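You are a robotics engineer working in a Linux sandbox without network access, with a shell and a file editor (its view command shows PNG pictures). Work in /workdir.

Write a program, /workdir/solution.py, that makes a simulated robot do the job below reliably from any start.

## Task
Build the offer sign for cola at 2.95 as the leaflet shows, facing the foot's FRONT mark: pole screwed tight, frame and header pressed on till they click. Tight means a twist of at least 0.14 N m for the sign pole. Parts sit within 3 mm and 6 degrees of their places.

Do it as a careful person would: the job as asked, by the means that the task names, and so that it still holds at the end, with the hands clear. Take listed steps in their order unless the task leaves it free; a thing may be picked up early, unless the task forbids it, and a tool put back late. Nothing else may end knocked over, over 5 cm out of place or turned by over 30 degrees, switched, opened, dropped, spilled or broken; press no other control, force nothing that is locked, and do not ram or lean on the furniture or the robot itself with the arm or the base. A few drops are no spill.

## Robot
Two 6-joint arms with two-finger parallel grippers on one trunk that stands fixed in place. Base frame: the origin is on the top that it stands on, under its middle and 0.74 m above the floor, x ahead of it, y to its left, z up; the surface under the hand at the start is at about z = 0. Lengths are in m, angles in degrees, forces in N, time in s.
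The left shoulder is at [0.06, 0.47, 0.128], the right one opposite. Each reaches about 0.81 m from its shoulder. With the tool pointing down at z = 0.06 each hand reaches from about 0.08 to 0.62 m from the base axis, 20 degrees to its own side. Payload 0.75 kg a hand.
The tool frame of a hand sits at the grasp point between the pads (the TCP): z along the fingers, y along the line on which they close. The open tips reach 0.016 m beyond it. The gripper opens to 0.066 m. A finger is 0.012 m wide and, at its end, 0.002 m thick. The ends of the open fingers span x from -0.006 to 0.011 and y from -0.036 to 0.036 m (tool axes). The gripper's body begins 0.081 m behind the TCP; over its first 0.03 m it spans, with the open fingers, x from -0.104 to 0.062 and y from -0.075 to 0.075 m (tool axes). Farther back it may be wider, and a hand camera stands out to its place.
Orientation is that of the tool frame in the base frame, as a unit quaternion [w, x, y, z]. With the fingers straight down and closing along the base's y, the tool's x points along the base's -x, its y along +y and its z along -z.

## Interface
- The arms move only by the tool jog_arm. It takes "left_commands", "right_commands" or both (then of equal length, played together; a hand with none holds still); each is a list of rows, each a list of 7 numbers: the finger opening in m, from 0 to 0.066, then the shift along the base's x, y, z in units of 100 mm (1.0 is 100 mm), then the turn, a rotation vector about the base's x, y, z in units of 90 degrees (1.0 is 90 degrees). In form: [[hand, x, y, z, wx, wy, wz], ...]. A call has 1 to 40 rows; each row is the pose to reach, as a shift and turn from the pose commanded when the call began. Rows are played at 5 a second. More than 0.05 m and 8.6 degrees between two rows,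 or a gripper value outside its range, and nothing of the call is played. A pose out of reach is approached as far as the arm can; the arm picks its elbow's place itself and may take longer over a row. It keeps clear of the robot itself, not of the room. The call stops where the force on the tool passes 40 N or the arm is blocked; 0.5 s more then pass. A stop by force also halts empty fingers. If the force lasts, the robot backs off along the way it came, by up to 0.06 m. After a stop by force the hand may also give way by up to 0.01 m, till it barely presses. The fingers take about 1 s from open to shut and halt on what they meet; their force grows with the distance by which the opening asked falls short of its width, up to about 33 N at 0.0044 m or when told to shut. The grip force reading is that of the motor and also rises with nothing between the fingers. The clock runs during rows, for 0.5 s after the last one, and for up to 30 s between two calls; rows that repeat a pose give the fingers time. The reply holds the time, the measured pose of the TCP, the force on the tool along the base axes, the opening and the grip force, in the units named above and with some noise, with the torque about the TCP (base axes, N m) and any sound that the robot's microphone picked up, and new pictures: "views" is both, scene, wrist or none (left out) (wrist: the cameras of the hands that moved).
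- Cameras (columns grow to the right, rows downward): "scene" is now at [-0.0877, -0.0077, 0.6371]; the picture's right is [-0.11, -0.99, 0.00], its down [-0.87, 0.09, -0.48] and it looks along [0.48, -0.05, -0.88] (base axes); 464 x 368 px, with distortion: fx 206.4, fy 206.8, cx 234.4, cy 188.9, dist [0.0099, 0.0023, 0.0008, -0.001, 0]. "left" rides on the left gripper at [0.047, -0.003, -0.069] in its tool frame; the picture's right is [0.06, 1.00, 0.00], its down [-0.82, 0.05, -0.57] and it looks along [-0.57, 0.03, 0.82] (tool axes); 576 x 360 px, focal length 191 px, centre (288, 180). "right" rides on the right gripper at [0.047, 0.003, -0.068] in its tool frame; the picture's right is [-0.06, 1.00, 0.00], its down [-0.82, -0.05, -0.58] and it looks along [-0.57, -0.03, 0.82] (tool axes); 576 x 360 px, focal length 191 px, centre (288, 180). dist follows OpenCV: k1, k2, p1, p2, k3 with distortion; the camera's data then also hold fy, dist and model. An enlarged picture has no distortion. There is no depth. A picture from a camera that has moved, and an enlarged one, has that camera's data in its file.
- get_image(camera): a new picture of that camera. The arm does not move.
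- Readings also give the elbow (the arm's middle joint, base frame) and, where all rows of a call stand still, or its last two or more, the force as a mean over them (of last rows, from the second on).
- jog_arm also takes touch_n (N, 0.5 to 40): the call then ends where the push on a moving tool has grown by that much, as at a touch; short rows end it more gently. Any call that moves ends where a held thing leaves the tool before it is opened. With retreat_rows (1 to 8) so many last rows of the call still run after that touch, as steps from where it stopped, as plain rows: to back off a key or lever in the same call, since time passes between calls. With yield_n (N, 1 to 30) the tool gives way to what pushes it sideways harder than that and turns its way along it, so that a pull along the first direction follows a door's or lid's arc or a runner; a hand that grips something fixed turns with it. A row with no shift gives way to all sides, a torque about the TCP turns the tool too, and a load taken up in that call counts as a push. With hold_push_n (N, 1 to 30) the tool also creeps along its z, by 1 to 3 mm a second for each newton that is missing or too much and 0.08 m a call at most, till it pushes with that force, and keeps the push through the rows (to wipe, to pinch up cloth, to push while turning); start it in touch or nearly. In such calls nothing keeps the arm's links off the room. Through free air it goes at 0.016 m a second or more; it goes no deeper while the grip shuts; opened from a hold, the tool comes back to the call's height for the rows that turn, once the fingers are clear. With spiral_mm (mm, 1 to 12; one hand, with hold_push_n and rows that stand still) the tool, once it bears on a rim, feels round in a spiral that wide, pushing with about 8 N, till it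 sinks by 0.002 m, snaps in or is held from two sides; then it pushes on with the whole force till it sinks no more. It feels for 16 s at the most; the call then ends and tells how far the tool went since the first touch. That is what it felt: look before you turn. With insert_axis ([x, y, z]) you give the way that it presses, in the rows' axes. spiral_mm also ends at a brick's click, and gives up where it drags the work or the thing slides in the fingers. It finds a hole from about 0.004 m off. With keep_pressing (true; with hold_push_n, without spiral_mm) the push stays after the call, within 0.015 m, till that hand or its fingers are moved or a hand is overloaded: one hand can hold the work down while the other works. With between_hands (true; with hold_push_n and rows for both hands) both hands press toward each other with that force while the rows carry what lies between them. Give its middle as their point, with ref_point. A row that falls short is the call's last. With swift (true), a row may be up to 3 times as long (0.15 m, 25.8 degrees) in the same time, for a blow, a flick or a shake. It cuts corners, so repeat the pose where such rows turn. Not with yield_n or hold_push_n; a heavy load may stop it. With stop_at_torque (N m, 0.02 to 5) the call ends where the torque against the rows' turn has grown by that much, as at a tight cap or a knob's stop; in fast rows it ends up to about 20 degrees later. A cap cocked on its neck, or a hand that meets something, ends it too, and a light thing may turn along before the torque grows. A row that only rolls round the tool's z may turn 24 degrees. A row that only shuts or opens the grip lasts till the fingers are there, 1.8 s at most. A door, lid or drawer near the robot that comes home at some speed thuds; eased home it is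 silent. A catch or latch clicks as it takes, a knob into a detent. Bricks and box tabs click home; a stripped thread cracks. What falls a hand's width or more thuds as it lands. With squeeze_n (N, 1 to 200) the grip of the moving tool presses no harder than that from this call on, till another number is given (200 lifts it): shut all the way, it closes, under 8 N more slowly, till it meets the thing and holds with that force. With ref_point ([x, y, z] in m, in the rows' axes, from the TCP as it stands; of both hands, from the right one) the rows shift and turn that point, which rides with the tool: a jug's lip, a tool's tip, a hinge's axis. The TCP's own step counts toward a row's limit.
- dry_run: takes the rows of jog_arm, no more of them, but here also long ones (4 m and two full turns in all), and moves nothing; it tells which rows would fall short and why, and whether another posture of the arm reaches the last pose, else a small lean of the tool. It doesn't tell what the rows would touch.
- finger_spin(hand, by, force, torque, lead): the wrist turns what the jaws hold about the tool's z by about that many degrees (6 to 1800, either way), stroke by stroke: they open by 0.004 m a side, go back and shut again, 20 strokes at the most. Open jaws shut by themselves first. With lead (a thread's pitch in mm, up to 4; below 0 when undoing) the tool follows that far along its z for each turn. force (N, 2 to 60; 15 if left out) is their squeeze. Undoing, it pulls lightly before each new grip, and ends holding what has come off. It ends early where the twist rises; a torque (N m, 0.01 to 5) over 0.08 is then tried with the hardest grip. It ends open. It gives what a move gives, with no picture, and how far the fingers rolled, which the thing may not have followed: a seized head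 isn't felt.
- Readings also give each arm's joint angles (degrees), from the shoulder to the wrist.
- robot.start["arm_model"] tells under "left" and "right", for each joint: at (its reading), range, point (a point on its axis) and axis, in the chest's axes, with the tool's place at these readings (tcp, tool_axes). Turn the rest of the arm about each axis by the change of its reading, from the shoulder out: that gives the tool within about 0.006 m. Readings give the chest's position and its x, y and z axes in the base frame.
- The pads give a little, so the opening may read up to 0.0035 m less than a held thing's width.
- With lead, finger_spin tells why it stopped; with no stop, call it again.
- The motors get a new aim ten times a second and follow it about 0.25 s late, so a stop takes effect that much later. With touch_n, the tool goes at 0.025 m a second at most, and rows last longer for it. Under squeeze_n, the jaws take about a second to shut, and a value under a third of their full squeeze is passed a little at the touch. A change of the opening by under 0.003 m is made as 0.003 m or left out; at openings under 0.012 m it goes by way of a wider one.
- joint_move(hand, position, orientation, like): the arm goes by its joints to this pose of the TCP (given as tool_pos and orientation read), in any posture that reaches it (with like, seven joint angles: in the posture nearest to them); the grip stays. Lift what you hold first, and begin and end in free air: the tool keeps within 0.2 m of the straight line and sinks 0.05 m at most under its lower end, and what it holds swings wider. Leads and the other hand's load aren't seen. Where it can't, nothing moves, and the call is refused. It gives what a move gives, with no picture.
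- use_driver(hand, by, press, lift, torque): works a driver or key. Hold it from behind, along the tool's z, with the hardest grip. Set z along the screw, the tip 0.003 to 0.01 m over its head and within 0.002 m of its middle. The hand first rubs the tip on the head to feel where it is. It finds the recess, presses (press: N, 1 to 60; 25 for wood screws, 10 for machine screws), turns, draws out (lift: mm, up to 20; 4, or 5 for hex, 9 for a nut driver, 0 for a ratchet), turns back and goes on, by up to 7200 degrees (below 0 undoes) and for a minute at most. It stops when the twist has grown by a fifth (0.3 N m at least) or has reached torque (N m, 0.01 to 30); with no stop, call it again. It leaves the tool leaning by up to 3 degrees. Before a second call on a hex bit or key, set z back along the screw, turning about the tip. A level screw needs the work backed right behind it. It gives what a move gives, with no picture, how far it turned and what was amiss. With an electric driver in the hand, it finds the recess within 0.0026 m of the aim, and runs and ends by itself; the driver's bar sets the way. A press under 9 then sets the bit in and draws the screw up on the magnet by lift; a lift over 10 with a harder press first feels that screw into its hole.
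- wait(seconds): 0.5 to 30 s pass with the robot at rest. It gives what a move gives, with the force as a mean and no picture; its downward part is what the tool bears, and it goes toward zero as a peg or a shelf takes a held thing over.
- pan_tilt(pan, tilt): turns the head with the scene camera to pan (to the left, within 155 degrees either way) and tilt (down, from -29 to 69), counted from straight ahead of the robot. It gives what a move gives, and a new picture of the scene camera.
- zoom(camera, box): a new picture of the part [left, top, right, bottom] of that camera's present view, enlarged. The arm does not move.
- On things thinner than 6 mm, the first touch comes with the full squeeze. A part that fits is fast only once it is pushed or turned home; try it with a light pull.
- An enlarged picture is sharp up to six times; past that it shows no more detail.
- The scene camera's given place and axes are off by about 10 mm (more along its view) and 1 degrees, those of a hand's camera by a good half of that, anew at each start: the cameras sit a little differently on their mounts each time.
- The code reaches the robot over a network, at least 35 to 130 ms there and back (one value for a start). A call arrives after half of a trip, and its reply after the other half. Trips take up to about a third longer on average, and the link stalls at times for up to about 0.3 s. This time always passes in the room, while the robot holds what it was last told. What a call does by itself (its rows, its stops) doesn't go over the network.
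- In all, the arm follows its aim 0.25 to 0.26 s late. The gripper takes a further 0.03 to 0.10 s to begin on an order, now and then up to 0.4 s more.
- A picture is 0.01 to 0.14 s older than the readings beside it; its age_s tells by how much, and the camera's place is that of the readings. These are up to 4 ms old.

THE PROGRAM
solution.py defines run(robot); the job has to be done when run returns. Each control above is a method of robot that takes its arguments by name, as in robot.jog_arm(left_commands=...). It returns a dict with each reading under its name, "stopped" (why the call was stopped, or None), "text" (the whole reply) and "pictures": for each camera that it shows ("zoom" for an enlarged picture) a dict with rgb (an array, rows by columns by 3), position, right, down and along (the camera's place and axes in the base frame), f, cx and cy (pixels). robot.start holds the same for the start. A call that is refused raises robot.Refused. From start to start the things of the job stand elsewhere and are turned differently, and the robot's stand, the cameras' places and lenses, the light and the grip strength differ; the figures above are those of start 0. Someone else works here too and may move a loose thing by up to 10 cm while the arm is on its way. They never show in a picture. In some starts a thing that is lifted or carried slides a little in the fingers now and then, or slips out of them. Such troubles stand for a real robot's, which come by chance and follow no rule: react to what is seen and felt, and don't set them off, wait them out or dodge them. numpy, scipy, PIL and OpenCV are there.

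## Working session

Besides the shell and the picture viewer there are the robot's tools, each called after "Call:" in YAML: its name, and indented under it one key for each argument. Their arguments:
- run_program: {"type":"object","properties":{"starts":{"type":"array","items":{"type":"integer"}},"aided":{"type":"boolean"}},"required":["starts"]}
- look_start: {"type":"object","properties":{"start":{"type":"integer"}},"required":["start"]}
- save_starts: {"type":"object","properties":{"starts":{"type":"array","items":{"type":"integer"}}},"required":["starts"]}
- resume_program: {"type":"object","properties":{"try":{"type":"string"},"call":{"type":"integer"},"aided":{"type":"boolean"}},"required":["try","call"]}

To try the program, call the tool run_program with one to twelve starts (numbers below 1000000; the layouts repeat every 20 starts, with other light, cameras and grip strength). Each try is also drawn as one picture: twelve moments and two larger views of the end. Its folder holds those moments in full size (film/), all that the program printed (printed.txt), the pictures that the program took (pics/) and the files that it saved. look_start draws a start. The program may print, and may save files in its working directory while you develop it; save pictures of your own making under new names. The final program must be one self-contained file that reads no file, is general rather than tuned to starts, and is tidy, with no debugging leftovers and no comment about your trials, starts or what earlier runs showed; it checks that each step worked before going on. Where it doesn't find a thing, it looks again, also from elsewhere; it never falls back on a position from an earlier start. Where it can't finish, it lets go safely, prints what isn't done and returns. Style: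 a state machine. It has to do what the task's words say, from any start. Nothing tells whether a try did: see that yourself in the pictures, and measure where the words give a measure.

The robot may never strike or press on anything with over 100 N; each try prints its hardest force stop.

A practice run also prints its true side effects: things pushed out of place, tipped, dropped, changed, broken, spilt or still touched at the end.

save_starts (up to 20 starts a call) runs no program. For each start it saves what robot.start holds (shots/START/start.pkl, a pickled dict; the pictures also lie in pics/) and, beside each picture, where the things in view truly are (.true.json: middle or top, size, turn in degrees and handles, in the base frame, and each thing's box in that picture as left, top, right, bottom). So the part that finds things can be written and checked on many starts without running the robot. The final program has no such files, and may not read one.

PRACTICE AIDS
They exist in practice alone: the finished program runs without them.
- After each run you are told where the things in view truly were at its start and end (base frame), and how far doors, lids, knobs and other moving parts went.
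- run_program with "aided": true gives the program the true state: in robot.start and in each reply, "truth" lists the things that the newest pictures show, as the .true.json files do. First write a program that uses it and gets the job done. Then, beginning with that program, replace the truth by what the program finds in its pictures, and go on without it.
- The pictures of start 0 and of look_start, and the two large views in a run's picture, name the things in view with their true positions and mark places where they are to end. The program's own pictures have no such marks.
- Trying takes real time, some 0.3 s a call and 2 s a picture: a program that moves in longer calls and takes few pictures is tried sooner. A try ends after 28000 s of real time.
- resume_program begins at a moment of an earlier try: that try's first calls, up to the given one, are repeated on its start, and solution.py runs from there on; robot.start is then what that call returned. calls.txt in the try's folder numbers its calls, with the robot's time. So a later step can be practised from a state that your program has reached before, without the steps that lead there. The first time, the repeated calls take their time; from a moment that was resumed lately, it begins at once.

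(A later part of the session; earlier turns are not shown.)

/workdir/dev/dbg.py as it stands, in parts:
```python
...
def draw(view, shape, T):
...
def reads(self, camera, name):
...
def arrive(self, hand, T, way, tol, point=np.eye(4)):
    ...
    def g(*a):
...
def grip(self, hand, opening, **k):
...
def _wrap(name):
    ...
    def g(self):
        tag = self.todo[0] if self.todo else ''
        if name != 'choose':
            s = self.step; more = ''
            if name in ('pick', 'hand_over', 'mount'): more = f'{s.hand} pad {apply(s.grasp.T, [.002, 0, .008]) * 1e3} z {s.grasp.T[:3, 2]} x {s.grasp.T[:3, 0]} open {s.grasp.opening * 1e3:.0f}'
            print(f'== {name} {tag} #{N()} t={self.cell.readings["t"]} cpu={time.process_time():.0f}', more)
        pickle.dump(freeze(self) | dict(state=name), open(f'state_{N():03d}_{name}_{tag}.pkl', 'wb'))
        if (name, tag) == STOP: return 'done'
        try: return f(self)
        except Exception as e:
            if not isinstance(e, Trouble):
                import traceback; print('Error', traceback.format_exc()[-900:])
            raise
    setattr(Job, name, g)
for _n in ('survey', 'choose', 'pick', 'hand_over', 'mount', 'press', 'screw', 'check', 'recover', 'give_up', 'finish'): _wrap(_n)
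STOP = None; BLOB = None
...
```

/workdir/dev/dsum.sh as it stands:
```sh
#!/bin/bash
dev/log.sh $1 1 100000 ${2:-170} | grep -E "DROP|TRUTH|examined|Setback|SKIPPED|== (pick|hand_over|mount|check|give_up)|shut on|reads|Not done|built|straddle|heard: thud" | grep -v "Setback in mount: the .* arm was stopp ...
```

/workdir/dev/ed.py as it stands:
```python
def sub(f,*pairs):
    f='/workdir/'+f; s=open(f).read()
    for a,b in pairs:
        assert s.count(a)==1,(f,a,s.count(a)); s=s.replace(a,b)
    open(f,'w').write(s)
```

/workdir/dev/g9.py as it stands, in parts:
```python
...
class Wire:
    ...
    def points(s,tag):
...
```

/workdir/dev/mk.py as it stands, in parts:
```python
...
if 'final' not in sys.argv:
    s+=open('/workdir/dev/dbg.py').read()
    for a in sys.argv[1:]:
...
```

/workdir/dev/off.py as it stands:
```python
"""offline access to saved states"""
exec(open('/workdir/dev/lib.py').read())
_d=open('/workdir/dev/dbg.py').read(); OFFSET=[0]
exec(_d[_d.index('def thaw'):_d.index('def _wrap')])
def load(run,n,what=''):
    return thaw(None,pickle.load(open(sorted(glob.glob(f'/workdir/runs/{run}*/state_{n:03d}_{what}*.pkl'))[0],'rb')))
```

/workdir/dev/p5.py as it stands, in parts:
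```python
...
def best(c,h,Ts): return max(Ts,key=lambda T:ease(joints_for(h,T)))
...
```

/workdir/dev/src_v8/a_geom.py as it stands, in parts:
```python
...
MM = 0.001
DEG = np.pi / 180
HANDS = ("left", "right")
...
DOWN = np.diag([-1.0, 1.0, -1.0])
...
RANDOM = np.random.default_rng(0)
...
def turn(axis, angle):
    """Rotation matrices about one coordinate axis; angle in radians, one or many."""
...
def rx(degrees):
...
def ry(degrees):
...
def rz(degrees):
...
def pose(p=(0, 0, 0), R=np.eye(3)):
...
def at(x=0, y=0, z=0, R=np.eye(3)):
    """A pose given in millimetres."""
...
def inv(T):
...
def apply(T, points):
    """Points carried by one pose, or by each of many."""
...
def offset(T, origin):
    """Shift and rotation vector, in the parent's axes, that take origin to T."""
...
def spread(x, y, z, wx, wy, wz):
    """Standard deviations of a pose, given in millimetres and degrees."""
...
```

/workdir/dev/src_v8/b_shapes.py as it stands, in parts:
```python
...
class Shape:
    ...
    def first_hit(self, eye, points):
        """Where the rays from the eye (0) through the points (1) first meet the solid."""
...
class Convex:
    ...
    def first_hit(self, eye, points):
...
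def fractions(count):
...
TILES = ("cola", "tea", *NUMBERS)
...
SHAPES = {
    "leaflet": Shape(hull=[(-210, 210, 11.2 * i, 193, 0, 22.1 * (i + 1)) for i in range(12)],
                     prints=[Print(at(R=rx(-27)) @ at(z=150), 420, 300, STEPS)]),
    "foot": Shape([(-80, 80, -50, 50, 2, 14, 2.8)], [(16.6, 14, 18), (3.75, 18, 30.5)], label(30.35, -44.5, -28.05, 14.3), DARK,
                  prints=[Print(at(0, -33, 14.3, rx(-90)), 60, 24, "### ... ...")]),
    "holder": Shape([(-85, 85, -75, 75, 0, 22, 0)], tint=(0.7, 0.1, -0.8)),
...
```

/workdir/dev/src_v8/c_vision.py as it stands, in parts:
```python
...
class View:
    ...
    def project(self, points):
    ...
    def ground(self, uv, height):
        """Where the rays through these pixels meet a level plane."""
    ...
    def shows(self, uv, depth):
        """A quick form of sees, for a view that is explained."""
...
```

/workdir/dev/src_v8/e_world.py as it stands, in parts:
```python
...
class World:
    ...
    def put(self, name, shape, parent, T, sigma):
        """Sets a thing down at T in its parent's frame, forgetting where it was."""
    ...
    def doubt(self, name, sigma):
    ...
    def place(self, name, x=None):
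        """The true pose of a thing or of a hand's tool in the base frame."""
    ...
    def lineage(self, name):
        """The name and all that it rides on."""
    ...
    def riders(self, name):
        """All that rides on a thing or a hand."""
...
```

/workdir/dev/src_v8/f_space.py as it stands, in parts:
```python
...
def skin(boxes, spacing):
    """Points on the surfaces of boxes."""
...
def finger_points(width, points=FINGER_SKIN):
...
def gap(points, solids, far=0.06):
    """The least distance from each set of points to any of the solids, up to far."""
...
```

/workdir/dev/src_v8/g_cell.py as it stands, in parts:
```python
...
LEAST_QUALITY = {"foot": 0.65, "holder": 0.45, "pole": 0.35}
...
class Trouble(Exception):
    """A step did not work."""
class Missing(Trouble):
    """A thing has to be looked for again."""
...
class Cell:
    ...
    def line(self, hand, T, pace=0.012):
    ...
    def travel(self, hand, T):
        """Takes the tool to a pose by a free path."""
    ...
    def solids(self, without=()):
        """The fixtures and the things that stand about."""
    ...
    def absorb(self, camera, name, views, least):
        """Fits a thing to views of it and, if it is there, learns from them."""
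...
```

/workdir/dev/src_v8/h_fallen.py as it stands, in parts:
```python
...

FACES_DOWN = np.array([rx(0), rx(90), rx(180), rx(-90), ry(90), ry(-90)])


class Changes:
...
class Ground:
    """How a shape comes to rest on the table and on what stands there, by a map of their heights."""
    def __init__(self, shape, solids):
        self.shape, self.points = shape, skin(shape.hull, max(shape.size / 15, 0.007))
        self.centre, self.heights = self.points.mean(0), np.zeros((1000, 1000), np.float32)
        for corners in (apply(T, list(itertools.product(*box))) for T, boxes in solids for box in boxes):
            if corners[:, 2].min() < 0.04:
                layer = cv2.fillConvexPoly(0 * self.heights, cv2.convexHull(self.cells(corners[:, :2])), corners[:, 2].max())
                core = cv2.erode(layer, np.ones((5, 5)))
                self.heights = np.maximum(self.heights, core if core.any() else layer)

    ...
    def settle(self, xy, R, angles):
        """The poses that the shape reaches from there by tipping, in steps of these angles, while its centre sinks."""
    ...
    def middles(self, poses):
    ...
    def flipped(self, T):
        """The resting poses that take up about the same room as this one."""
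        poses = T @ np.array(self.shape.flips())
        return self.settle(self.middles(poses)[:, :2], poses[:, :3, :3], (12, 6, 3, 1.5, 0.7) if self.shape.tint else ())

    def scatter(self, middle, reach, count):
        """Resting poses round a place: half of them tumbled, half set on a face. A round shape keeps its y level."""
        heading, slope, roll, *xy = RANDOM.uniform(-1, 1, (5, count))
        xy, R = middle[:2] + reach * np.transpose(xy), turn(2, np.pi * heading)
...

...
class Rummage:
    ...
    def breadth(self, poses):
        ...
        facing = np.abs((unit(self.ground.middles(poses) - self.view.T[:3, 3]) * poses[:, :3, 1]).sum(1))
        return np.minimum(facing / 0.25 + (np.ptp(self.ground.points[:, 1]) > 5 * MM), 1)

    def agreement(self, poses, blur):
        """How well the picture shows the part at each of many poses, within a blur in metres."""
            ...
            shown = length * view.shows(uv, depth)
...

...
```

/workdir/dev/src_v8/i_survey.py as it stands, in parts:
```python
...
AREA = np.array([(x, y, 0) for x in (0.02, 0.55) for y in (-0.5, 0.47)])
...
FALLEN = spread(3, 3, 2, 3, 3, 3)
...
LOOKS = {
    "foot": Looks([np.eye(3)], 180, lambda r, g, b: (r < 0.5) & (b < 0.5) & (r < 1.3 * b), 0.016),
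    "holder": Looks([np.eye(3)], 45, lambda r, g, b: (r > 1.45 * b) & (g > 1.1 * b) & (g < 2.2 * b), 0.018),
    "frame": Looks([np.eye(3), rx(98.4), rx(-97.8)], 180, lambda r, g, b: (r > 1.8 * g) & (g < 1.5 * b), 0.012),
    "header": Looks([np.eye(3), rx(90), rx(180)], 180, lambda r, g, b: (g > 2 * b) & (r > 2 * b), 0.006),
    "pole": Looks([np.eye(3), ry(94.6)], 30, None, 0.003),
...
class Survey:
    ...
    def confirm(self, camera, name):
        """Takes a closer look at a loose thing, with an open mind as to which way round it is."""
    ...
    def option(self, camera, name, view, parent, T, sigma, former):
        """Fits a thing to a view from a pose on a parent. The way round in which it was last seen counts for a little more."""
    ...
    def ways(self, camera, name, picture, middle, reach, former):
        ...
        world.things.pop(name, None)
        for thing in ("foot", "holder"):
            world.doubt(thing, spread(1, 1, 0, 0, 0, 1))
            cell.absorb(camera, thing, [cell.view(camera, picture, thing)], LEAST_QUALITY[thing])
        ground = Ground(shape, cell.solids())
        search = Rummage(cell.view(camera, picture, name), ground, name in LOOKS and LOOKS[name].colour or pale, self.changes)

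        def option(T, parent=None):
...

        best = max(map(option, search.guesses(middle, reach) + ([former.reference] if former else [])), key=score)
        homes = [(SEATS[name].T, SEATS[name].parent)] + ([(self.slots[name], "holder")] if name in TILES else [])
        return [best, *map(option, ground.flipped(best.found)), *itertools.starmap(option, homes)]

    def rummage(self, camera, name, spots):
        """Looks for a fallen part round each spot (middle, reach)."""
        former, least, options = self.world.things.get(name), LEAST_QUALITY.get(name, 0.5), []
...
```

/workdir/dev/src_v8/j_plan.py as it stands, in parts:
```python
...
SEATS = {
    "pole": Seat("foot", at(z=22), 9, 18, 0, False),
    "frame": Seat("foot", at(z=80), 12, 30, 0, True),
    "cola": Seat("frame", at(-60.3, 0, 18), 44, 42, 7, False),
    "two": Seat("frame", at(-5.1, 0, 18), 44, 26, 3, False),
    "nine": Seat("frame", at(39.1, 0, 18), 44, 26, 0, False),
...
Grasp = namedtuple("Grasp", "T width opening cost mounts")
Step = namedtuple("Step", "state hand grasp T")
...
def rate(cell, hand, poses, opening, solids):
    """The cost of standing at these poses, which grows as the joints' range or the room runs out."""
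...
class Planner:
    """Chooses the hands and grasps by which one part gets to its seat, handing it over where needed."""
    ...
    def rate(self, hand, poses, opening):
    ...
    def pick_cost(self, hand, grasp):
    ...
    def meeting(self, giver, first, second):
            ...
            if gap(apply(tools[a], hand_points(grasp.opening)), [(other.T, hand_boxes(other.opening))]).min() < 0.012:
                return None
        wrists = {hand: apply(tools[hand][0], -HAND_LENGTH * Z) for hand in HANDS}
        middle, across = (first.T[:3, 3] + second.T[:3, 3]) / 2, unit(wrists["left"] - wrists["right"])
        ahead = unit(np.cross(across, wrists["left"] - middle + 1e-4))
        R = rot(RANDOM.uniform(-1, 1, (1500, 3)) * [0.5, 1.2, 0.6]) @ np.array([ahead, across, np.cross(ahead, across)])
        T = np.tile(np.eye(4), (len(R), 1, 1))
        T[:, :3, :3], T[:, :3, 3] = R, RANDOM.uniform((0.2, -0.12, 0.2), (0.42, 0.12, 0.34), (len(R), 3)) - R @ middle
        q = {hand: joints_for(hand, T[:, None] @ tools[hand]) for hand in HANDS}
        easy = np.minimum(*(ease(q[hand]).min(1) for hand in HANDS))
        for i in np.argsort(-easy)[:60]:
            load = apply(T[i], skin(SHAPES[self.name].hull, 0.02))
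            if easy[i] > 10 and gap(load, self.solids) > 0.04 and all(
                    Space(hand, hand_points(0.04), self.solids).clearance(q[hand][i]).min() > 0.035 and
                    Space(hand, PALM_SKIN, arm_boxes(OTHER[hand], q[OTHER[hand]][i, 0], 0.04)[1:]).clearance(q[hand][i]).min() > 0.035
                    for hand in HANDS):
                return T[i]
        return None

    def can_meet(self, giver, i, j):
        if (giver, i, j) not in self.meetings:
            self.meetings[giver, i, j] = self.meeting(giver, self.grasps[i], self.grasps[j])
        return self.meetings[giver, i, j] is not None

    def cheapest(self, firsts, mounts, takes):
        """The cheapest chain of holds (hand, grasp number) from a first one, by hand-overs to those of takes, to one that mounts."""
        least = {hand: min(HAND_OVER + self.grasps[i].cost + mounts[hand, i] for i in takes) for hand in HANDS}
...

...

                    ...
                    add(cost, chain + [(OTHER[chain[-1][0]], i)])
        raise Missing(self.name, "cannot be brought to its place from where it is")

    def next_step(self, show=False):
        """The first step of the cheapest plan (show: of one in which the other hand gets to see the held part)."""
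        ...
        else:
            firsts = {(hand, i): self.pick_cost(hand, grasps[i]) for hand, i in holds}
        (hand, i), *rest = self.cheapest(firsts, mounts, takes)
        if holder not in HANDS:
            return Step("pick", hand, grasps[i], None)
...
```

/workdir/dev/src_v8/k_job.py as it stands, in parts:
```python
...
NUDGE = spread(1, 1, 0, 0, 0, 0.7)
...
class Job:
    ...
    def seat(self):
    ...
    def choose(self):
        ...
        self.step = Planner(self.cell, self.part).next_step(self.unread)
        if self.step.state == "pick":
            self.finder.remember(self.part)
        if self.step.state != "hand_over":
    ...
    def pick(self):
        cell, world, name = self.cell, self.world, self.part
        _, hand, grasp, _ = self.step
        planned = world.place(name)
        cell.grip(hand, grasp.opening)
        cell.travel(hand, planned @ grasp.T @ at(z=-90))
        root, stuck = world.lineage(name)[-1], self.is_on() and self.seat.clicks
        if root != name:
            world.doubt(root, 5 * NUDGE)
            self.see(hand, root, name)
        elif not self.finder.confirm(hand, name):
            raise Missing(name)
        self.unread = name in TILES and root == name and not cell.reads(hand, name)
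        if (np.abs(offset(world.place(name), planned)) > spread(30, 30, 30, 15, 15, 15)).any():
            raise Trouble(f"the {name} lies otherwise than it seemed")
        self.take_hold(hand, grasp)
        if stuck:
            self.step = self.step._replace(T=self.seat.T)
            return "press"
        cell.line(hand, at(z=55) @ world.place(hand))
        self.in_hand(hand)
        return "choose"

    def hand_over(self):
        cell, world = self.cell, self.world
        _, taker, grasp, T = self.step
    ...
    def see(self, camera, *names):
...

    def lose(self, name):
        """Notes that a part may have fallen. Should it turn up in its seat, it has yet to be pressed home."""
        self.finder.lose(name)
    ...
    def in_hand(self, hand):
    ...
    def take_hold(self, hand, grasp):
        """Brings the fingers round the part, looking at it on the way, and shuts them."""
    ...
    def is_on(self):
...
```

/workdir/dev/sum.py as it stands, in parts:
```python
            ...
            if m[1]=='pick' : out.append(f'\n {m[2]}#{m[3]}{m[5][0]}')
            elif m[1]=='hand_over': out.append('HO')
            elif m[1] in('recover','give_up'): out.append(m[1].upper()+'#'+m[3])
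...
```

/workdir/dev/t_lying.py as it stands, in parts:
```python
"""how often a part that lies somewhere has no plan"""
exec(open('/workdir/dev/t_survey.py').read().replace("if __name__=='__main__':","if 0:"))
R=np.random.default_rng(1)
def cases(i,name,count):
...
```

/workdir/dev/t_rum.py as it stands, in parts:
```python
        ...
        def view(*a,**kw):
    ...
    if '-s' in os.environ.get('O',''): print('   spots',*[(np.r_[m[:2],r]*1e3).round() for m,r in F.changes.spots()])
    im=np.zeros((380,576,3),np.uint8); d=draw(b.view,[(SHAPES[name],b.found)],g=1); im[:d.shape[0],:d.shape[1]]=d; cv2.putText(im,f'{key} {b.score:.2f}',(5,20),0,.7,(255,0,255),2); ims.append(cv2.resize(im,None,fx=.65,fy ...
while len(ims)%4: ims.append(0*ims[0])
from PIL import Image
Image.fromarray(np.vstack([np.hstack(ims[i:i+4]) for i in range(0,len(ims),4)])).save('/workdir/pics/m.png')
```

View /workdir/pics/m.png

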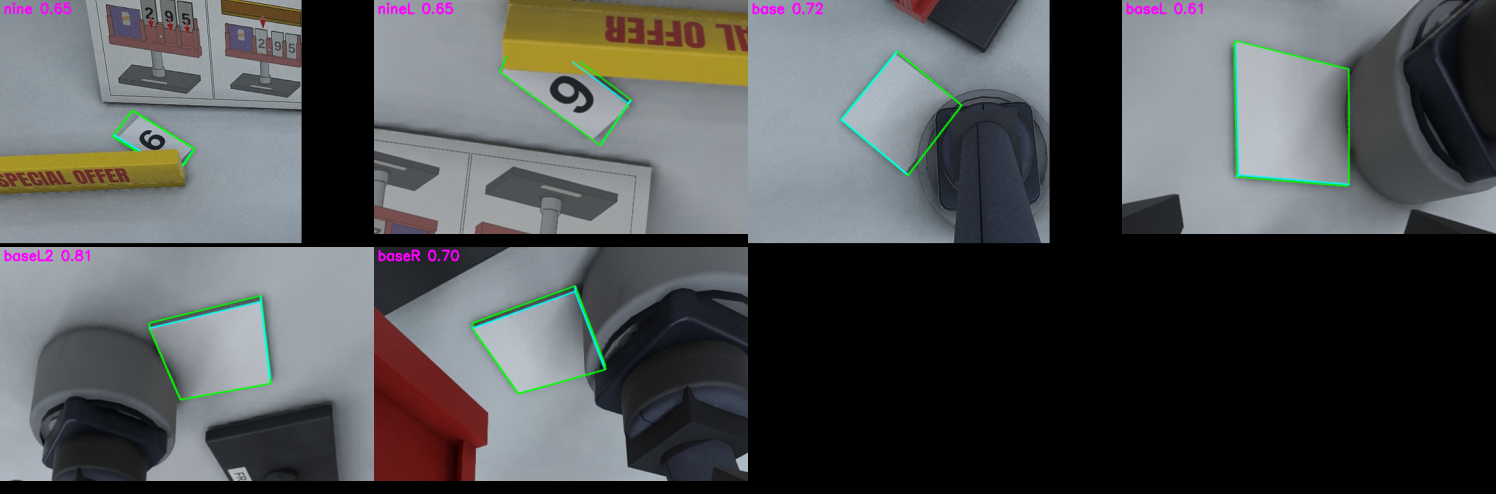

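```bash
cd /workdir; export OMP_NUM_THREADS=1 OPENBLAS_NUM_THREADS=1; python3 - <<'E'
exec(open('dev/ed.py').read())
sub('src/h_fallen.py',
("""        self.centre, self.heights = self.points.mean(0), np.zeros((1000, 1000), np.float32)
""","""        self.centre, self.thin, self.heights = self.points.mean(0), np.ptp(self.points[:, 1]) < 5 * MM, np.zeros((1000, 1000), np.float32)
"""),
("""        return self.settle(self.middles(poses)[:, :2], poses[:, :3, :3], (12, 6, 3, 1.5, 0.7) if self.shape.tint else ())
""","""        return poses if self.thin else self.settle(self.middles(poses)[:, :2], poses[:, :3, :3], TIPPING)

    def lowered(self, T, eye):
        \"\"\"The resting pose that is next to this one and, for the eye, in the same direction.\"\"\"
        middle = self.middles(T[None])
        rest = self.settle(middle[:, :2], T[None, :3, :3], TIPPING)
        sight = middle[0] - eye
        return pose((sight * [1, 1, 0]) * (self.middles(rest) - middle)[0, 2] / min(sight[2], -0.03)) @ rest[0]
"""),
("FACES_DOWN = np.array([rx(0), rx(90), rx(180), rx(-90), ry(90), ry(-90)])\n","FACES_DOWN = np.array([rx(0), rx(90), rx(180), rx(-90), ry(90), ry(-90)])\nTIPPING = (12, 12, 6, 3, 1.5, 0.7)\n"),
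("(np.ptp(self.ground.points[:, 1]) > 5 * MM), 1)","(not self.ground.thin), 1)"))
sub('src/i_survey.py',
("""        homes = [(SEATS""","""        best = max(best, option(Ground(shape, []).lowered(best.found, search.view.T[:3, 3])), key=score)
        homes = [(SEATS"""))
E
(python3 dev/t_rum.py five fiveR fiveRh fiveh two two0 five2 five2h frame > /tmp/p0.txt &) ; python3 dev/t_rum.py nine nineL base baseL baseL2 baseR pole1 pole2 cola cola2; sleep 8; cat /tmp/p0.txt
```

```text
nine best 0.66 None mid [369. 150.  12.] z [-0.47 -0.81 -0.35] y [ 0.11  0.34 -0.93] truth (377, 157, 2) all [0.65 0.65 0.66 0.61 0.61 0.   0.  ] 5s
nineL best 0.65 None mid [377. 155.  14.] z [-0.41 -0.84 -0.35] y [ 0.11  0.33 -0.94] truth (377, 157, 2) all [0.48 0.48 0.48 0.39 0.65 0.   0.  ] 4s
base best 0.74 None mid [47. 63. -0.] z [ 0.75 -0.66  0.02] y [-0.    0.03  1.  ] truth (47, 65, 2) all [0.73 0.74 0.74 0.74 0.74 0.65 0.65 0.67 0.64 0.   0.  ] 7s
baseL best 0.61 None mid [50. 63.  2.] z [ 0.67  0.74 -0.01] y [0.01 0.   1.  ] truth (47, 65, 2) all [0.61 0.61 0.61 0.61 0.61 0.53 0.51 0.55 0.52 0.   0.  ] 7s
baseL2 best 0.81 None mid [53. 61.  2.] z [-0.74  0.67 -0.  ] y [0.   0.01 1.  ] truth (47, 65, 2) all [0.81 0.81 0.81 0.81 0.81 0.72 0.7  0.74 0.71 0.   0.  ] 8s
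baseR best 0.70 None mid [51. 71. -0.] z [-0.66 -0.75  0.  ] y [ 0.02 -0.01  1.  ] truth (47, 65, 2) all [0.7  0.7  0.7  0.7  0.7  0.6  0.62 0.6  0.61 0.   0.  ] 8s
pole1 best 0.69 None mid [212.  92.  12.] z [-0.67  0.74 -0.07] y [-0.04  0.06  1.  ] truth (221, 88, 13) all [0.68 0.68 0.39 0.69 0.4  0.  ] 6s
pole2 best 0.81 None mid [261. -60.  12.] z [ 0.8  -0.59 -0.1 ] y [ 0.59  0.81 -0.01] truth (244, -49, 26) all [0.81 0.71 0.33 0.53 0.33 0.09] 6s
cola best 0.92 None mid [162. 103.  10.] z [ 0.77  0.6  -0.2 ] y [0.12 0.17 0.98] truth (161, 104, 10) all [0.91 0.92 0.91 0.91 0.92 0.82 0.84 0.81 0.81 0.   0.  ] 8s
cola2 best 0.81 None mid [ 354. -124.    6.] z [-0.34  0.94  0.  ] y [0.01 0.   1.  ] truth (348, -124, 2) all [0.81 0.81 0.81 0.81 0.81 0.71 0.75 0.73 0.75 0.   0.05] 8s
five best 0.44 None mid [ 296. -143.   34.] z [0. 0. 1.] y [-0.75 -0.66  0.  ] truth (296, -137, 33) all [0.43 0.44 0.44 0.43 0.39 0.   0.  ] 5s
fiveR best 0.97 None mid [ 305. -141.   30.] z [ 0.01 -0.   -1.  ] y [0.47 0.88 0.  ] truth (296, -137, 33) all [0.95 0.97 0.8  0.86 0.86 0.   0.  ] 5s
fiveRh best 0.00 None mid [ 124. -188.   24.] z [ 0.18  0.98 -0.  ] y [ 0.03 -0.01  1.  ] truth None all [0. 0. 0. 0. 0. 0. 0.] 3s
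fiveh best 0.33 None mid [ 117. -248.   62.] z [ 0.05 -0.06 -1.  ] y [-0.98  0.19 -0.06] truth None all [0.32 0.33 0.33 0.28 0.3  0.   0.  ] 5s
two best 0.90 None mid [ 198. -333.   34.] z [-0.05  0.05 -1.  ] y [ 0.98 -0.21 -0.06] truth (180, -360, 33) all [0.9  0.9  0.73 0.81 0.77 0.   0.  ] 8s
two0 best 0.36 None mid [ 235. -166.   63.] z [ 0.1  -0.05  0.99] y [ 0.97 -0.2  -0.11] truth None all [0.34 0.35 0.34 0.36 0.17 0.   0.  ] 6s
five2 best 0.71 None mid [320. -48.  15.] z [-0.87  0.49  0.  ] y [-0.49 -0.87 -0.01] truth (320, -40, 33) all [0.71 0.71 0.71 0.71 0.71 0.   0.  ] 6s
five2h best 0.34 None mid [268. -23.  32.] z [-0.07  0.08  0.99] y [-0.99 -0.16 -0.06] truth None all [0.29 0.32 0.34 0.26 0.14 0.   0.  ] 5s
frame best 0.62 None mid [133.  14.  73.] z [ 0.29 -0.23 -0.93] y [-0.58 -0.82  0.02] truth (107, 43, 89) all [ 0.62  0.03  0.48 -0.03  0.39  0.26] 10s
```

```bash
cd /workdir; export OMP_NUM_THREADS=1 OPENBLAS_NUM_THREADS=1; cat > /tmp/t1.py <<'E'
import sys; sys.argv=['x','nine','nineL']
s=open('/workdir/dev/t_rum.py').read()
s=s.replace("    im=np.zeros((380,576,3),np.uint8); d=draw(b.view,[(SHAPES[name],b.found)],g=1)","""    L=Ground(SHAPES[name],[]).lowered(b.found,b.view.T[:3,3]); o=F.option('scene',name,b.view,None,L,FALLEN,None); print('  low',(apply(L,cc)*1e3).round(),L[:3,1],'->',(apply(o.found,cc)*1e3).round(),o.found[:3,1],o.score)
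    im=np.zeros((380,576,3),np.uint8); d=draw(b.view,[(SHAPES[name],o.found),(SHAPES['header'],w.place('header'))],g=1)""").replace('fx=.65,fy=.65','fx=1,fy=1').replace('%4','%2').replace('i+4]','i+2]').replace('len(ims),4)','len(ims),2)')
exec(s)
E
python3 /tmp/t1.py; grep -h "truly, at the end" -r runs/036_start112/*.txt | head -2 | cut -c1-1500
```

```text
nine best 0.66 None mid [369. 150.  12.] z [-0.47 -0.81 -0.35] y [ 0.11  0.34 -0.93] truth (377, 157, 2) all [0.65 0.65 0.66 0.61 0.61 0.   0.  ] 4s
  low [376. 153.   2.] [ 0.  0. -1.] -> [377. 154.   3.] [-0.   -0.01 -1.  ] 0.2236015969539139
nineL best 0.65 None mid [377. 155.  14.] z [-0.41 -0.84 -0.35] y [ 0.11  0.34 -0.94] truth (377, 157, 2) all [0.64 0.65 0.39 0.48 0.48 0.   0.  ] 5s
  low [386. 154.   2.] [-0. -0. -1.] -> [393. 153.   5.] [-0.   -0.04 -1.  ] 0.24020696172229483
```

View /workdir/pics/m.png

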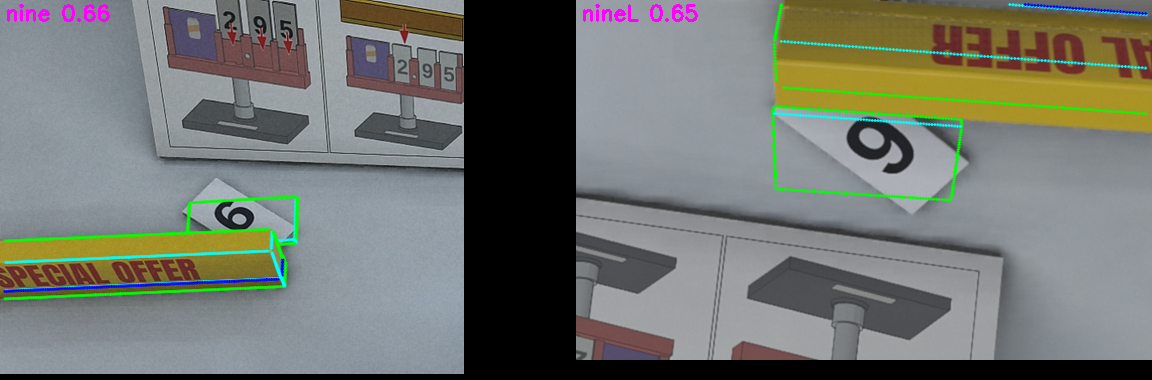

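```bash
cd /workdir; export OMP_NUM_THREADS=1 OPENBLAS_NUM_THREADS=1; python3 - <<'E'
exec(open('dev/ed.py').read())
s=open('src/h_fallen.py').read()
a=s.index("    def lowered("); b=s.index("    def scatter(")
s=s[:a]+s[b:]
s=s.replace("TIPPING = (12, 12, 6, 3, 1.5, 0.7)\n","").replace("poses[:, :3, :3], TIPPING)","poses[:, :3, :3], (12, 6, 3, 1.5, 0.7))")
s=s.replace('''    def agreement(self''','''    def flattened(self, T):
        """The pose of a tile that lies on the bare table where this one shows."""
        tip = Rotation.align_vectors([Z], [np.copysign(1, T[2, 1]) * T[:3, 1]])[0].as_matrix()
        middle = self.view.ground(self.view.project(self.ground.middles(T[None]))[0], 2 * MM)[0]
        return pose(middle, tip @ T[:3, :3]) @ pose(-self.ground.centre)

    def agreement(self''')
open('src/h_fallen.py','w').write(s)
sub('src/i_survey.py',
("""        best = max(best, option(Ground(shape, []).lowered(best.found, search.view.T[:3, 3])), key=score)
        homes = [(SEATS[name].T, SEATS[name].parent)] + ([(self.slots[name], "holder")] if name in TILES else [])
""","""        homes = [(SEATS[name].T, SEATS[name].parent)]
        if name in TILES:
            best = max(best, option(search.flattened(best.found)), key=score)
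            homes.append((self.slots[name], "holder"))
"""),
("""        for thing in ("foot", "holder"):
            world.doubt(thing, spread(1, 1, 0, 0, 0, 1))
            cell.absorb(camera, thing, [cell.view(camera, picture, thing)], LEAST_QUALITY[thing])
""","""        for thing in [thing for thing in world.riders(None) if thing in LOOKS and world.things[thing].parent is None]:
            world.doubt(thing, spread(1, 1, 0, 0, 0, 1))
            cell.absorb(camera, thing, [cell.view(camera, picture, thing)], LEAST_QUALITY.get(thing, 0.5))
""".replace("[thing for thing in world.riders(None) if thing in LOOKS and world.things[thing].parent is None]","[thing for thing in LOOKS if thing in world.things and world.things[thing].parent is None]")))
E
(python3 dev/t_rum.py five fiveR fiveRh fiveh two two0 five2 five2h frame > /tmp/p0.txt &) ; python3 dev/t_rum.py nine nineL base baseL baseL2 baseR pole1 pole2 cola cola2; sleep 8; cat /tmp/p0.txt
```

```text
nine best 0.88 None mid [379. 156.   3.] z [-0.64 -0.77  0.01] y [-0.03  0.01 -1.  ] truth (377, 157, 2) all [0.83 0.84 0.84 0.88 0.84 0.   0.  ] 4s
nineL best 0.87 None mid [387. 156.   1.] z [-0.63 -0.77 -0.01] y [ 0.01  0.   -1.  ] truth (377, 157, 2) all [0.83 0.83 0.87 0.83 0.83 0.   0.  ] 5s
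base best 0.74 None mid [47. 63. -0.] z [ 0.66  0.75 -0.02] y [-0.    0.03  1.  ] truth (47, 65, 2) all [0.73 0.74 0.74 0.74 0.74 0.65 0.65 0.67 0.64 0.   0.  ] 7s
baseL best 0.61 None mid [50. 63.  2.] z [-0.74  0.67  0.01] y [0.01 0.   1.  ] truth (47, 65, 2) all [0.61 0.61 0.61 0.61 0.61 0.52 0.53 0.51 0.55 0.   0.  ] 8s
baseL2 best 0.81 None mid [53. 62.  2.] z [-0.67 -0.74  0.01] y [0.   0.01 1.  ] truth (47, 65, 2) all [0.81 0.81 0.81 0.81 0.81 0.71 0.72 0.7  0.74 0.   0.  ] 8s
baseR best 0.70 None mid [51. 71. -0.] z [ 0.75 -0.66 -0.02] y [ 0.02 -0.01  1.  ] truth (47, 65, 2) all [0.7  0.7  0.7  0.7  0.7  0.6  0.61 0.6  0.62 0.   0.  ] 8s
pole1 best 0.68 None mid [212.  92.  13.] z [-0.67  0.74 -0.07] y [-0.74 -0.67  0.  ] truth (221, 88, 13) all [0.68 0.68 0.39 0.68 0.39 0.  ] 7s
pole2 best 0.73 None mid [253. -58.  24.] z [ 0.8  -0.58 -0.13] y [-0.11  0.07 -0.99] truth (244, -49, 26) all [0.73 0.73 0.32 0.73 0.31 0.09] 6s
cola best 0.91 None mid [162. 102.  11.] z [ 0.62 -0.78  0.05] y [0.13 0.17 0.98] truth (161, 104, 10) all [0.91 0.91 0.91 0.91 0.91 0.81 0.8  0.8  0.81 0.   0.  ] 8s
cola2 best 0.82 None mid [ 353. -124.    7.] z [ 0.94  0.34 -0.01] y [0.02 0.   1.  ] truth (348, -124, 2) all [0.81 0.81 0.81 0.82 0.82 0.71 0.75 0.74 0.76 0.   0.05] 8s
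five best 0.44 None mid [ 296. -143.   34.] z [0. 0. 1.] y [-0.75 -0.66  0.  ] truth (296, -137, 33) all [0.43 0.44 0.44 0.43 0.39 0.   0.  ] 5s
fiveR best 0.97 None mid [ 305. -141.   30.] z [ 0.01 -0.   -1.  ] y [0.47 0.88 0.  ] truth (296, -137, 33) all [0.95 0.97 0.8  0.86 0.86 0.   0.  ] 5s
fiveRh best 0.00 None mid [ 124. -188.   24.] z [ 0.18  0.98 -0.  ] y [ 0.03 -0.01  1.  ] truth None all [0. 0. 0. 0. 0. 0. 0.] 3s
fiveh best 0.33 None mid [ 117. -248.   62.] z [ 0.05 -0.06 -1.  ] y [-0.98  0.19 -0.06] truth None all [0.32 0.28 0.33 0.28 0.3  0.   0.  ] 5s
two best 0.90 None mid [ 197. -332.   35.] z [-0.05  0.04 -1.  ] y [ 0.98 -0.21 -0.06] truth (180, -360, 33) all [0.9  0.9  0.73 0.77 0.77 0.   0.  ] 8s
two0 best 0.33 None mid [ 234. -165.   65.] z [-0.11  0.02 -0.99] y [-0.97  0.23  0.11] truth None all [0.33 0.33 0.3  0.02 0.18 0.   0.  ] 6s
five2 best 0.71 None mid [320. -48.  15.] z [-0.87  0.49  0.  ] y [0.49 0.87 0.01] truth (320, -40, 33) all [0.71 0.71 0.71 0.71 0.71 0.   0.  ] 6s
five2h best 0.29 None mid [265. -20.  32.] z [ 0.  0. -1.] y [-0.61 -0.79 -0.  ] truth None all [0.28 0.29 0.28 0.16 0.25 0.   0.  ] 6s
frame best 0.94 None mid [107.  41.  93.] z [-0.4   0.31  0.86] y [ 0.61  0.79 -0.  ] truth (107, 43, 89) all [0.94 0.92 0.06 0.49 0.49 0.26] 10s
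```

```bash
cd /workdir; export OMP_NUM_THREADS=1 OPENBLAS_NUM_THREADS=1; python3 - <<'E'
exec(open('dev/ed.py').read())
sub('src/j_plan.py',
("""        raise Missing(self.name, "cannot be brought to its place from where it is")

""","""        return None

    def dragging(self):
        \"\"\"The step in which shut fingertips, set on top of a lying part, draw it out into the open.\"\"\"
        T, shape, tips, options = self.world.place(self.name), SHAPES[self.name], finger_points(0), []
        points = apply(T, skin(shape.hull, 0.008))
        middle, shifts = points.mean(0), RANDOM.uniform(-0.12, 0.12, (300, 3)) * [1, 1, 0]
        rubs = gap(points + (shifts * fractions(12)[:, None, None])[:, :, None], self.solids, 0.01).min(0)
        room = gap(middle + shifts[:, None] + np.array([[0.03], [0.08], [0.13]]) * Z, self.solids, 0.1)
        ends = np.flatnonzero((rubs > min(gap(points, self.solids), 0) - MM) & (np.abs(middle + shifts - AREA.mean(0)) < [0.2, 0.35, 0.03]).all(1))
        for end in np.repeat(sorted(ends, key=lambda end: -room[end])[:40], 30):
            over = middle + 0.7 * (RANDOM.choice(points) - middle) * [1, 1, 0] + Z
            spot = over - Z * shape.first_hit(apply(inv(T), over), apply(inv(T), [over - Z]))[0].clip(0, 1)
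            R = rz(RANDOM.uniform(0, 360)) @ ry(RANDOM.uniform(0, 65)) @ DOWN @ rz(RANDOM.uniform(0, 360))
            tool = pose(spot - R @ tips[(tips @ R[2]).argmin()], R)
            poses = [pose(share * shifts[end]) @ tool @ at(z=-back) for share, back in ((0, 0), (0, 45), (0, 90), (0.5, 0), (1, 0), (1, 45))]
            for hand in HANDS:
                cost = self.rate(hand, poses, 0) - 60 * room[end] + 15 * np.linalg.norm(shifts[end]) + 200 * np.linalg.norm((spot - middle)[:2]) ** 2 / shape.size
                options.append((cost, Step("drag", hand, Grasp(inv(T) @ tool, 0, 0.02, 0, False), pose(shifts[end]))))
        return min(options, key=lambda option: option[0], default=(np.inf, None))

"""),
("""        (hand, i), *rest = self.cheapest(firsts, mounts, takes)
""","""        chain = self.cheapest(firsts, mounts, takes)
        if chain is None:
            cost, step = self.dragging() if holder is None else (np.inf, None)
            if cost == np.inf:
                raise Missing(self.name, "cannot be brought to its place from where it is")
            return step
        (hand, i), *rest = chain
"""))
E
cat > dev/t_drag.py <<'E'
exec(open('/workdir/dev/t_lying.py').read().replace("if __name__=='__main__':","if 0:"))
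for name in sys.argv[1].split(','):
    for i in range(20):
        for c,m in cases(i,name,int(sys.argv[2])):
            P=Planner(c,name)
            if min(P.pick_cost(h,g) for h in HANDS for g in P.grasps)<np.inf: continue
            t=time.time(); cost,s=P.dragging(); out=''
            if cost<np.inf:
                w=c.world; tool=w.place(name)@s.grasp.T; T=s.T@w.place(name); g=Ground(SHAPES[name],c.solids(without=[name]))
                T2=g.settle(g.middles(T[None])[:,:2],T[None,:3,:3],(6,6,6,3,1.5))[0]; w.put(name,SHAPES[name],None,T2,spread(1,1,1,1,1,1)); P=Planner(c,name)
                out='%s tilt %.0f shift %s then pick %.1f'%(s.hand,np.arccos(-tool[2,2])/DEG,(s.T[:2,3]*1e3).round(),min(P.pick_cost(h,g) for h in HANDS for g in P.grasps))
            print(i,name,(m*1e3).round(),'cost %.1f'%cost,out,'%.0fs'%(time.time()-t),flush=True)
E
(timeout 570 python3 dev/t_drag.py cola,pole 4 > /tmp/p0.txt 2>&1 &) ; timeout 570 python3 dev/t_drag.py two,header 4 > /tmp/p1.txt 2>&1; sleep 5; cat /tmp/p0.txt /tmp/p1.txt
```

```text
Traceback (most recent call last):
  File "/workdir/dev/t_drag.py", line 1, in <module>
    exec(open('/workdir/dev/t_lying.py').read().replace("if __name__=='__main__':","if 0:"))
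    ~~~~^^^^^^^^^^^^^^^^^^^^^^^^^^^^^^^^^^^^^^^^^^^^^^^^^^^^^^^^^^^^^^^^^^^^^^^^^^^^^^^^^^^^
  File "<string>", line 2, in <module>
  File "<string>", line 20, in <module>
ValueError: invalid literal for int() with base 10: 'cola,pole'
Traceback (most recent call last):
  File "/workdir/dev/t_drag.py", line 1, in <module>
    exec(open('/workdir/dev/t_lying.py').read().replace("if __name__=='__main__':","if 0:"))
    ~~~~^^^^^^^^^^^^^^^^^^^^^^^^^^^^^^^^^^^^^^^^^^^^^^^^^^^^^^^^^^^^^^^^^^^^^^^^^^^^^^^^^^^^
  File "<string>", line 2, in <module>
  File "<string>", line 20, in <module>
ValueError: invalid literal for int() with base 10: 'two,header'
```

```bash
cd /workdir; export OMP_NUM_THREADS=1 OPENBLAS_NUM_THREADS=1; sed -i "1s/.*/exec(open('\/workdir\/dev\/t_lying.py').read().rsplit(\"if __name__\",1)[0])/" dev/t_drag.py
(timeout 570 python3 dev/t_drag.py cola,pole 4 > /tmp/p0.txt 2>&1 &) ; timeout 570 python3 dev/t_drag.py two,header 4 > /tmp/p1.txt 2>&1; sleep 5; cat /tmp/p0.txt /tmp/p1.txt
```

```text
0 cola [ 261. -150.   16.] cost 1.1 right tilt 47 shift [-113.   40.] then pick 13.3 8s
1 cola [82. -5. 20.] cost -0.9 right tilt 40 shift [ 3. -3.] then pick inf 13s
2 cola [77. 92. 16.] cost -0.7 left tilt 47 shift [ 19. 114.] then pick 14.0 10s
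3 cola [277.   4.  10.] cost -3.6 left tilt 57 shift [-33. 105.] then pick 13.3 7s
5 cola [423.  70.   9.] cost -4.6 left tilt 40 shift [50. 24.] then pick 14.1 5s
5 cola [315.  57.  16.] cost -1.8 left tilt 42 shift [-102.   61.] then pick 13.3 7s
7 cola [ 347. -105.   14.] cost 0.1 right tilt 33 shift [ 68. -27.] then pick 13.3 7s
9 cola [236. -21.  16.] cost -0.4 right tilt 37 shift [-99. -39.] then pick 13.3 10s
10 cola [ 154. -158.    2.] cost -2.6 right tilt 32 shift [120.  25.] then pick 13.3 6s
10 cola [146. -64.  25.] cost 0.2 right tilt 47 shift [ 34. -63.] then pick 1.1 10s
11 cola [313. -80.  16.] cost 0.4 right tilt 48 shift [ 90. -44.] then pick 13.4 8s
11 cola [381.  21.  16.] cost -0.7 right tilt 44 shift [  47. -112.] then pick 13.7 6s
13 cola [244. -45.  24.] cost -3.9 right tilt 44 shift [-95. -52.] then pick 12.7 9s
14 cola [252.  -9.  16.] cost -0.5 right tilt 40 shift [ 11. -53.] then pick 14.3 10s
15 cola [201. -66.  16.] cost -0.7 right tilt 48 shift [-112.  -45.] then pick 13.3 9s
15 cola [237. 119.  12.] cost -2.2 left tilt 41 shift [-24. 115.] then pick 13.3 7s
18 cola [102.   1.  14.] cost inf  7s
19 cola [445.  12.  13.] cost 0.6 left tilt 57 shift [  2. 106.] then pick 14.9 4s
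19 cola [253.  -4.  16.] cost -2.3 left tilt 42 shift [-113.   36.] then pick 13.3 8s
1 pole [52. 31. 14.] cost -0.4 left tilt 35 shift [ 58. -77.] then pick 0.2 1s
3 pole [ 213. -153.   14.] cost -4.5 right tilt 20 shift [-90. -37.] then pick 0.2 6s
3 pole [ 316. -199.   20.] cost -2.4 right tilt 9 shift [ -3. -22.] then pick 1.1 5s
10 pole [-77.  97.  13.] cost inf  0s
10 pole [ 84. -44.  13.] cost -1.7 right tilt 23 shift [16. 92.] then pick 0.4 3s
0 two [ 313. -159.   11.] cost -2.5 right tilt 31 shift [90. -7.] then pick 14.3 7s
0 two [ 213. -171.    3.] cost -3.6 right tilt 39 shift [-96. -15.] then pick 13.1 8s
1 two [ 76. -44.   2.] cost -1.4 right tilt 6 shift [ 11. -13.] then pick 14.9 7s
1 two [120.  78.  16.] cost -2.4 left tilt 46 shift [ 53. 112.] then pick 13.3 8s
1 two [189.   9.  16.] cost 3.3 right tilt 36 shift [114. -31.] then pick 15.1 10s
2 two [117.  22.  16.] cost 1.4 right tilt 52 shift [  96. -117.] then pick 13.3 11s
2 two [ 20. -56.  12.] cost -1.8 right tilt 33 shift [ 68. -96.] then pick 14.4 10s
3 two [ 295. -152.   16.] cost 22.8 right tilt 51 shift [103.   0.] then pick 13.3 8s
5 two [410.   9.  12.] cost -2.8 left tilt 48 shift [69. 90.] then pick 14.1 5s
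5 two [ 363. -143.   17.] cost -0.0 right tilt 49 shift [-96.  78.] then pick 13.8 7s
5 two [334. -89.  12.] cost -2.2 right tilt 38 shift [-102.   30.] then pick 13.3 7s
10 two [147.  -4.  28.] cost -1.2 left tilt 35 shift [-44. 110.] then pick 14.8 11s
11 two [391.  32.  13.] cost -1.3 right tilt 46 shift [ 58. -97.] then pick inf 5s
11 two [ 278. -186.   16.] cost -2.7 right tilt 46 shift [-98. -31.] then pick 15.7 6s
13 two [286.  40.  16.] cost -2.6 left tilt 30 shift [94. 21.] then pick 13.5 8s
15 two [242. -97.   2.] cost -0.2 right tilt 8 shift [91. 75.] then pick 13.5 8s
19 two [364.  12.  16.] cost -1.2 left tilt 57 shift [-112.  109.] then pick 13.3 8s
0 header [269.  75.  17.] cost -5.0 left tilt 38 shift [-28.  45.] then pick 12.2 7s
5 header [360.  66.  23.] cost -3.5 left tilt 54 shift [ 51. 119.] then pick 0.9 6s
9 header [258. 114.  17.] cost -5.1 left tilt 22 shift [45. 25.] then pick 12.2 7s
15 header [268.   7.  17.] cost -2.0 right tilt 50 shift [80. 14.] then pick 12.5 10s
17 header [410.  68.  13.] cost -4.7 left tilt 20 shift [-70.  -2.] then pick 0.9 7s
18 header [95. -7. 17.] cost -1.1 right tilt 58 shift [  0. -88.] then pick 13.9 6s
18 header [164.  -1.  22.] cost -0.4 right tilt 43 shift [26. 16.] then pick 13.4 13s
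19 header [267. -13.  24.] cost -3.2 left tilt 45 shift [-106.   61.] then pick 1.3 10s
```

```bash
cd /workdir; export OMP_NUM_THREADS=1 OPENBLAS_NUM_THREADS=1; python3 - <<'E'
exec(open('dev/ed.py').read())
s=open('src/j_plan.py').read()
a=s.index("    def dragging("); b=s.index("    def next_step(")
s=s[:a]+'''    def ways_out(self, points):
        """The level shifts that take a lying part to the most open places without rubbing on anything, each with its cost."""
        shifts = turn(2, RANDOM.uniform(0, 2 * np.pi, 300))[..., 0] * RANDOM.uniform(0.03, 0.14, (300, 1))
        ends = points.mean(0) + shifts
        free = gap(points + shifts[:, None] * fractions(12)[:, None, None, None], self.solids, 0.01).min(0) > min(gap(points, self.solids), 0) - MM
        costs = 15 * np.linalg.norm(shifts, axis=1) - 60 * gap(ends[:, None] + np.outer((0.03, 0.08, 0.13), Z), self.solids, 0.1)
        usable = free & (np.abs(ends - AREA.mean(0))[:, :2] < (0.2, 0.35)).all(1)
        return [(shifts[i], costs[i]) for i in np.argsort(costs) if usable[i]][:40]

    def dragging(self):
        """The step in which shut fingertips, set on top of a lying part, draw it out into the open; None if there is none."""
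        T, shape, tips = self.world.place(self.name), SHAPES[self.name], finger_points(0)
        points, least, best = apply(T, skin(shape.hull, 0.008)), np.inf, None
        for shift, cost in self.ways_out(points) * 30:
            aside = 0.7 * (RANDOM.choice(points) - points.mean(0)) * [1, 1, 0]
            over = points.mean(0) + aside + Z
            spot = over - Z * min(shape.first_hit(apply(inv(T), over), apply(inv(T), [over - Z]))[0], 2)
            R = rz(RANDOM.uniform(0, 360)) @ ry(RANDOM.uniform(0, 65)) @ DOWN @ rz(RANDOM.uniform(0, 360))
            tool = pose(spot - R @ tips[(tips @ R[2]).argmin()], R)
            poses = [pose(share * shift) @ tool @ at(z=-back) for share, back in ((0, 0), (0, 45), (0, 90), (0.5, 0), (1, 0), (1, 45))]
            for hand in HANDS:
                total = cost + 200 * aside @ aside / shape.size + rate(self.cell, hand, poses, 0, self.solids)
                if total < least:
                    least, best = total, Step("drag", hand, Grasp(inv(T) @ tool, 0, 0.03, 0, False), pose(shift))
        return best

'''+s[b:]
open('src/j_plan.py','w').write(s)
sub('src/j_plan.py',
("""            cost, step = self.dragging() if holder is None else (np.inf, None)
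            if cost == np.inf:
                raise Missing(self.name, "cannot be brought to its place from where it is")
            return step
""","""            step = self.dragging() if holder is None else None
            if step is None:
                raise Missing(self.name, "cannot be brought to its place from where it is")
            return step
"""),
("to one that mounts.\"\"\"","to one that mounts, or None.\"\"\""))
sub('src/k_job.py',
("""        if self.step.state == "pick":
""","""        if self.step.state in ("pick", "drag"):
"""),
("""        _, hand, grasp, _ = self.step
        planned = world.place(name)
        cell.grip(hand, grasp.opening)
        cell.travel(hand, planned @ grasp.T @ at(z=-90))
        root, stuck = world.lineage(name)[-1], self.is_on() and self.seat.clicks
        if root != name:
            world.doubt(root, 5 * NUDGE)
            self.see(hand, root, name)
        elif not self.finder.confirm(hand, name):
            raise Missing(name)
        self.unread = name in TILES and root == name and not cell.reads(hand, name)
        if (np.abs(offset(world.place(name), planned)) > spread(30, 30, 30, 15, 15, 15)).any():
            raise Trouble(f"the {name} lies otherwise than it seemed")
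        self.take_hold(hand, grasp)
""","""        hand, stuck = self.step.hand, self.is_on() and self.seat.clicks
        if not self.reach_for_part():
            return "choose"
        self.take_hold(hand, self.step.grasp)
"""),
("""    def hand_over(self):
""","""    def drag(self):
        cell, (_, hand, grasp, shift) = self.cell, self.step
        if not self.reach_for_part():
            return "choose"
        T = self.world.place(self.part) @ grasp.T
        cell.grip(hand, 0)
        cell.arrive(hand, T @ at(z=-16), T @ at(z=-45), spread(2, 2, 2, 2, 2, 2))
        for aim in (T, at(z=-6) @ T, at(z=-6) @ shift @ T, at(z=3) @ shift @ T, shift @ T @ at(z=-45)):
            cell.line(hand, aim, 0.005)
        self.world.put(self.part, SHAPES[self.part], None, shift @ self.world.place(self.part), FALLEN)
        self.finder.fallen.pop(self.part, None)
        self.lose(self.part)
        return "survey"

    def hand_over(self):
"""),
("""    def lose(self, name):
        \"\"\"Notes that a part""","""    def reach_for_part(self):
        \"\"\"Brings the hand over the part and looks at it closely. Tells whether it lies as was planned for.\"\"\"
        cell, world, name = self.cell, self.world, self.part
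        _, hand, grasp, _ = self.step
        planned, root = world.place(name), world.lineage(name)[-1]
        cell.grip(hand, grasp.opening)
        cell.travel(hand, planned @ grasp.T @ at(z=-90))
        if root != name:
            world.doubt(root, 5 * NUDGE)
            self.see(hand, root, name)
        elif not self.finder.confirm(hand, name):
            raise Missing(name)
        self.unread = name in TILES and root == name and not cell.reads(hand, name)
        return (np.abs(offset(world.place(name), planned)) < spread(30, 30, 30, 15, 15, 15)).all()

    def lose(self, name):
        \"\"\"Notes that a part"""),
("""        cell, world, name = self.cell, self.world, self.part
        hand, stuck =""","""        hand, stuck ="""),
("""        cell.line(hand, at(z=55) @ world.place(hand))
        self.in_hand(hand)""","""        self.cell.line(hand, at(z=55) @ self.world.place(hand))
        self.in_hand(hand)"""))
sub('dev/dbg.py',("if name in ('pick', 'hand_over', 'mount')","if name in ('pick', 'drag', 'hand_over', 'mount')"),("'choose', 'pick', 'hand_over'","'choose', 'pick', 'drag', 'hand_over'"))
E
sed -i 's/== (pick|/== (pick|drag|/' dev/dsum.sh; sed -i "s/elif m\[1\]=='hand_over'/elif m[1]=='drag': out.append('DRAG')\n            elif m[1]=='hand_over'/" dev/sum.py
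sed -n 60,100p src/k_job.py; python3 dev/mk.py runs/037_start112/state_367_survey_cola.pkl pick:two
```

```text
        if not self.todo:
            return "finish"
        self.choices += 1
        if self.choices > CHOICES:
            return "give_up"
        if self.is_on() and self.part == "pole":
            return "screw"
        if self.is_on() and not self.amiss:
            return "check"
        self.step = Planner(self.cell, self.part).next_step(self.unread)
        if self.step.state in ("pick", "drag"):
            self.finder.remember(self.part)
        if self.step.state != "hand_over":
            self.cell.park(OTHER[self.step.hand])
        return self.step.state

    def pick(self):
        hand, stuck = self.step.hand, self.is_on() and self.seat.clicks
        if not self.reach_for_part():
            return "choose"
        self.take_hold(hand, self.step.grasp)
        if stuck:
            self.step = self.step._replace(T=self.seat.T)
            return "press"
        self.cell.line(hand, at(z=55) @ self.world.place(hand))
        self.in_hand(hand)
        return "choose"

    def drag(self):
        cell, (_, hand, grasp, shift) = self.cell, self.step
        if not self.reach_for_part():
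            return "choose"
        T = self.world.place(self.part) @ grasp.T
        cell.grip(hand, 0)
        cell.arrive(hand, T @ at(z=-16), T @ at(z=-45), spread(2, 2, 2, 2, 2, 2))
        for aim in (T, at(z=-6) @ T, at(z=-6) @ shift @ T, at(z=3) @ shift @ T, shift @ T @ at(z=-45)):
            cell.line(hand, aim, 0.005)
        self.world.put(self.part, SHAPES[self.part], None, shift @ self.world.place(self.part), FALLEN)
        self.finder.fallen.pop(self.part, None)
        self.lose(self.part)
        return "survey"
resume at call 367
```

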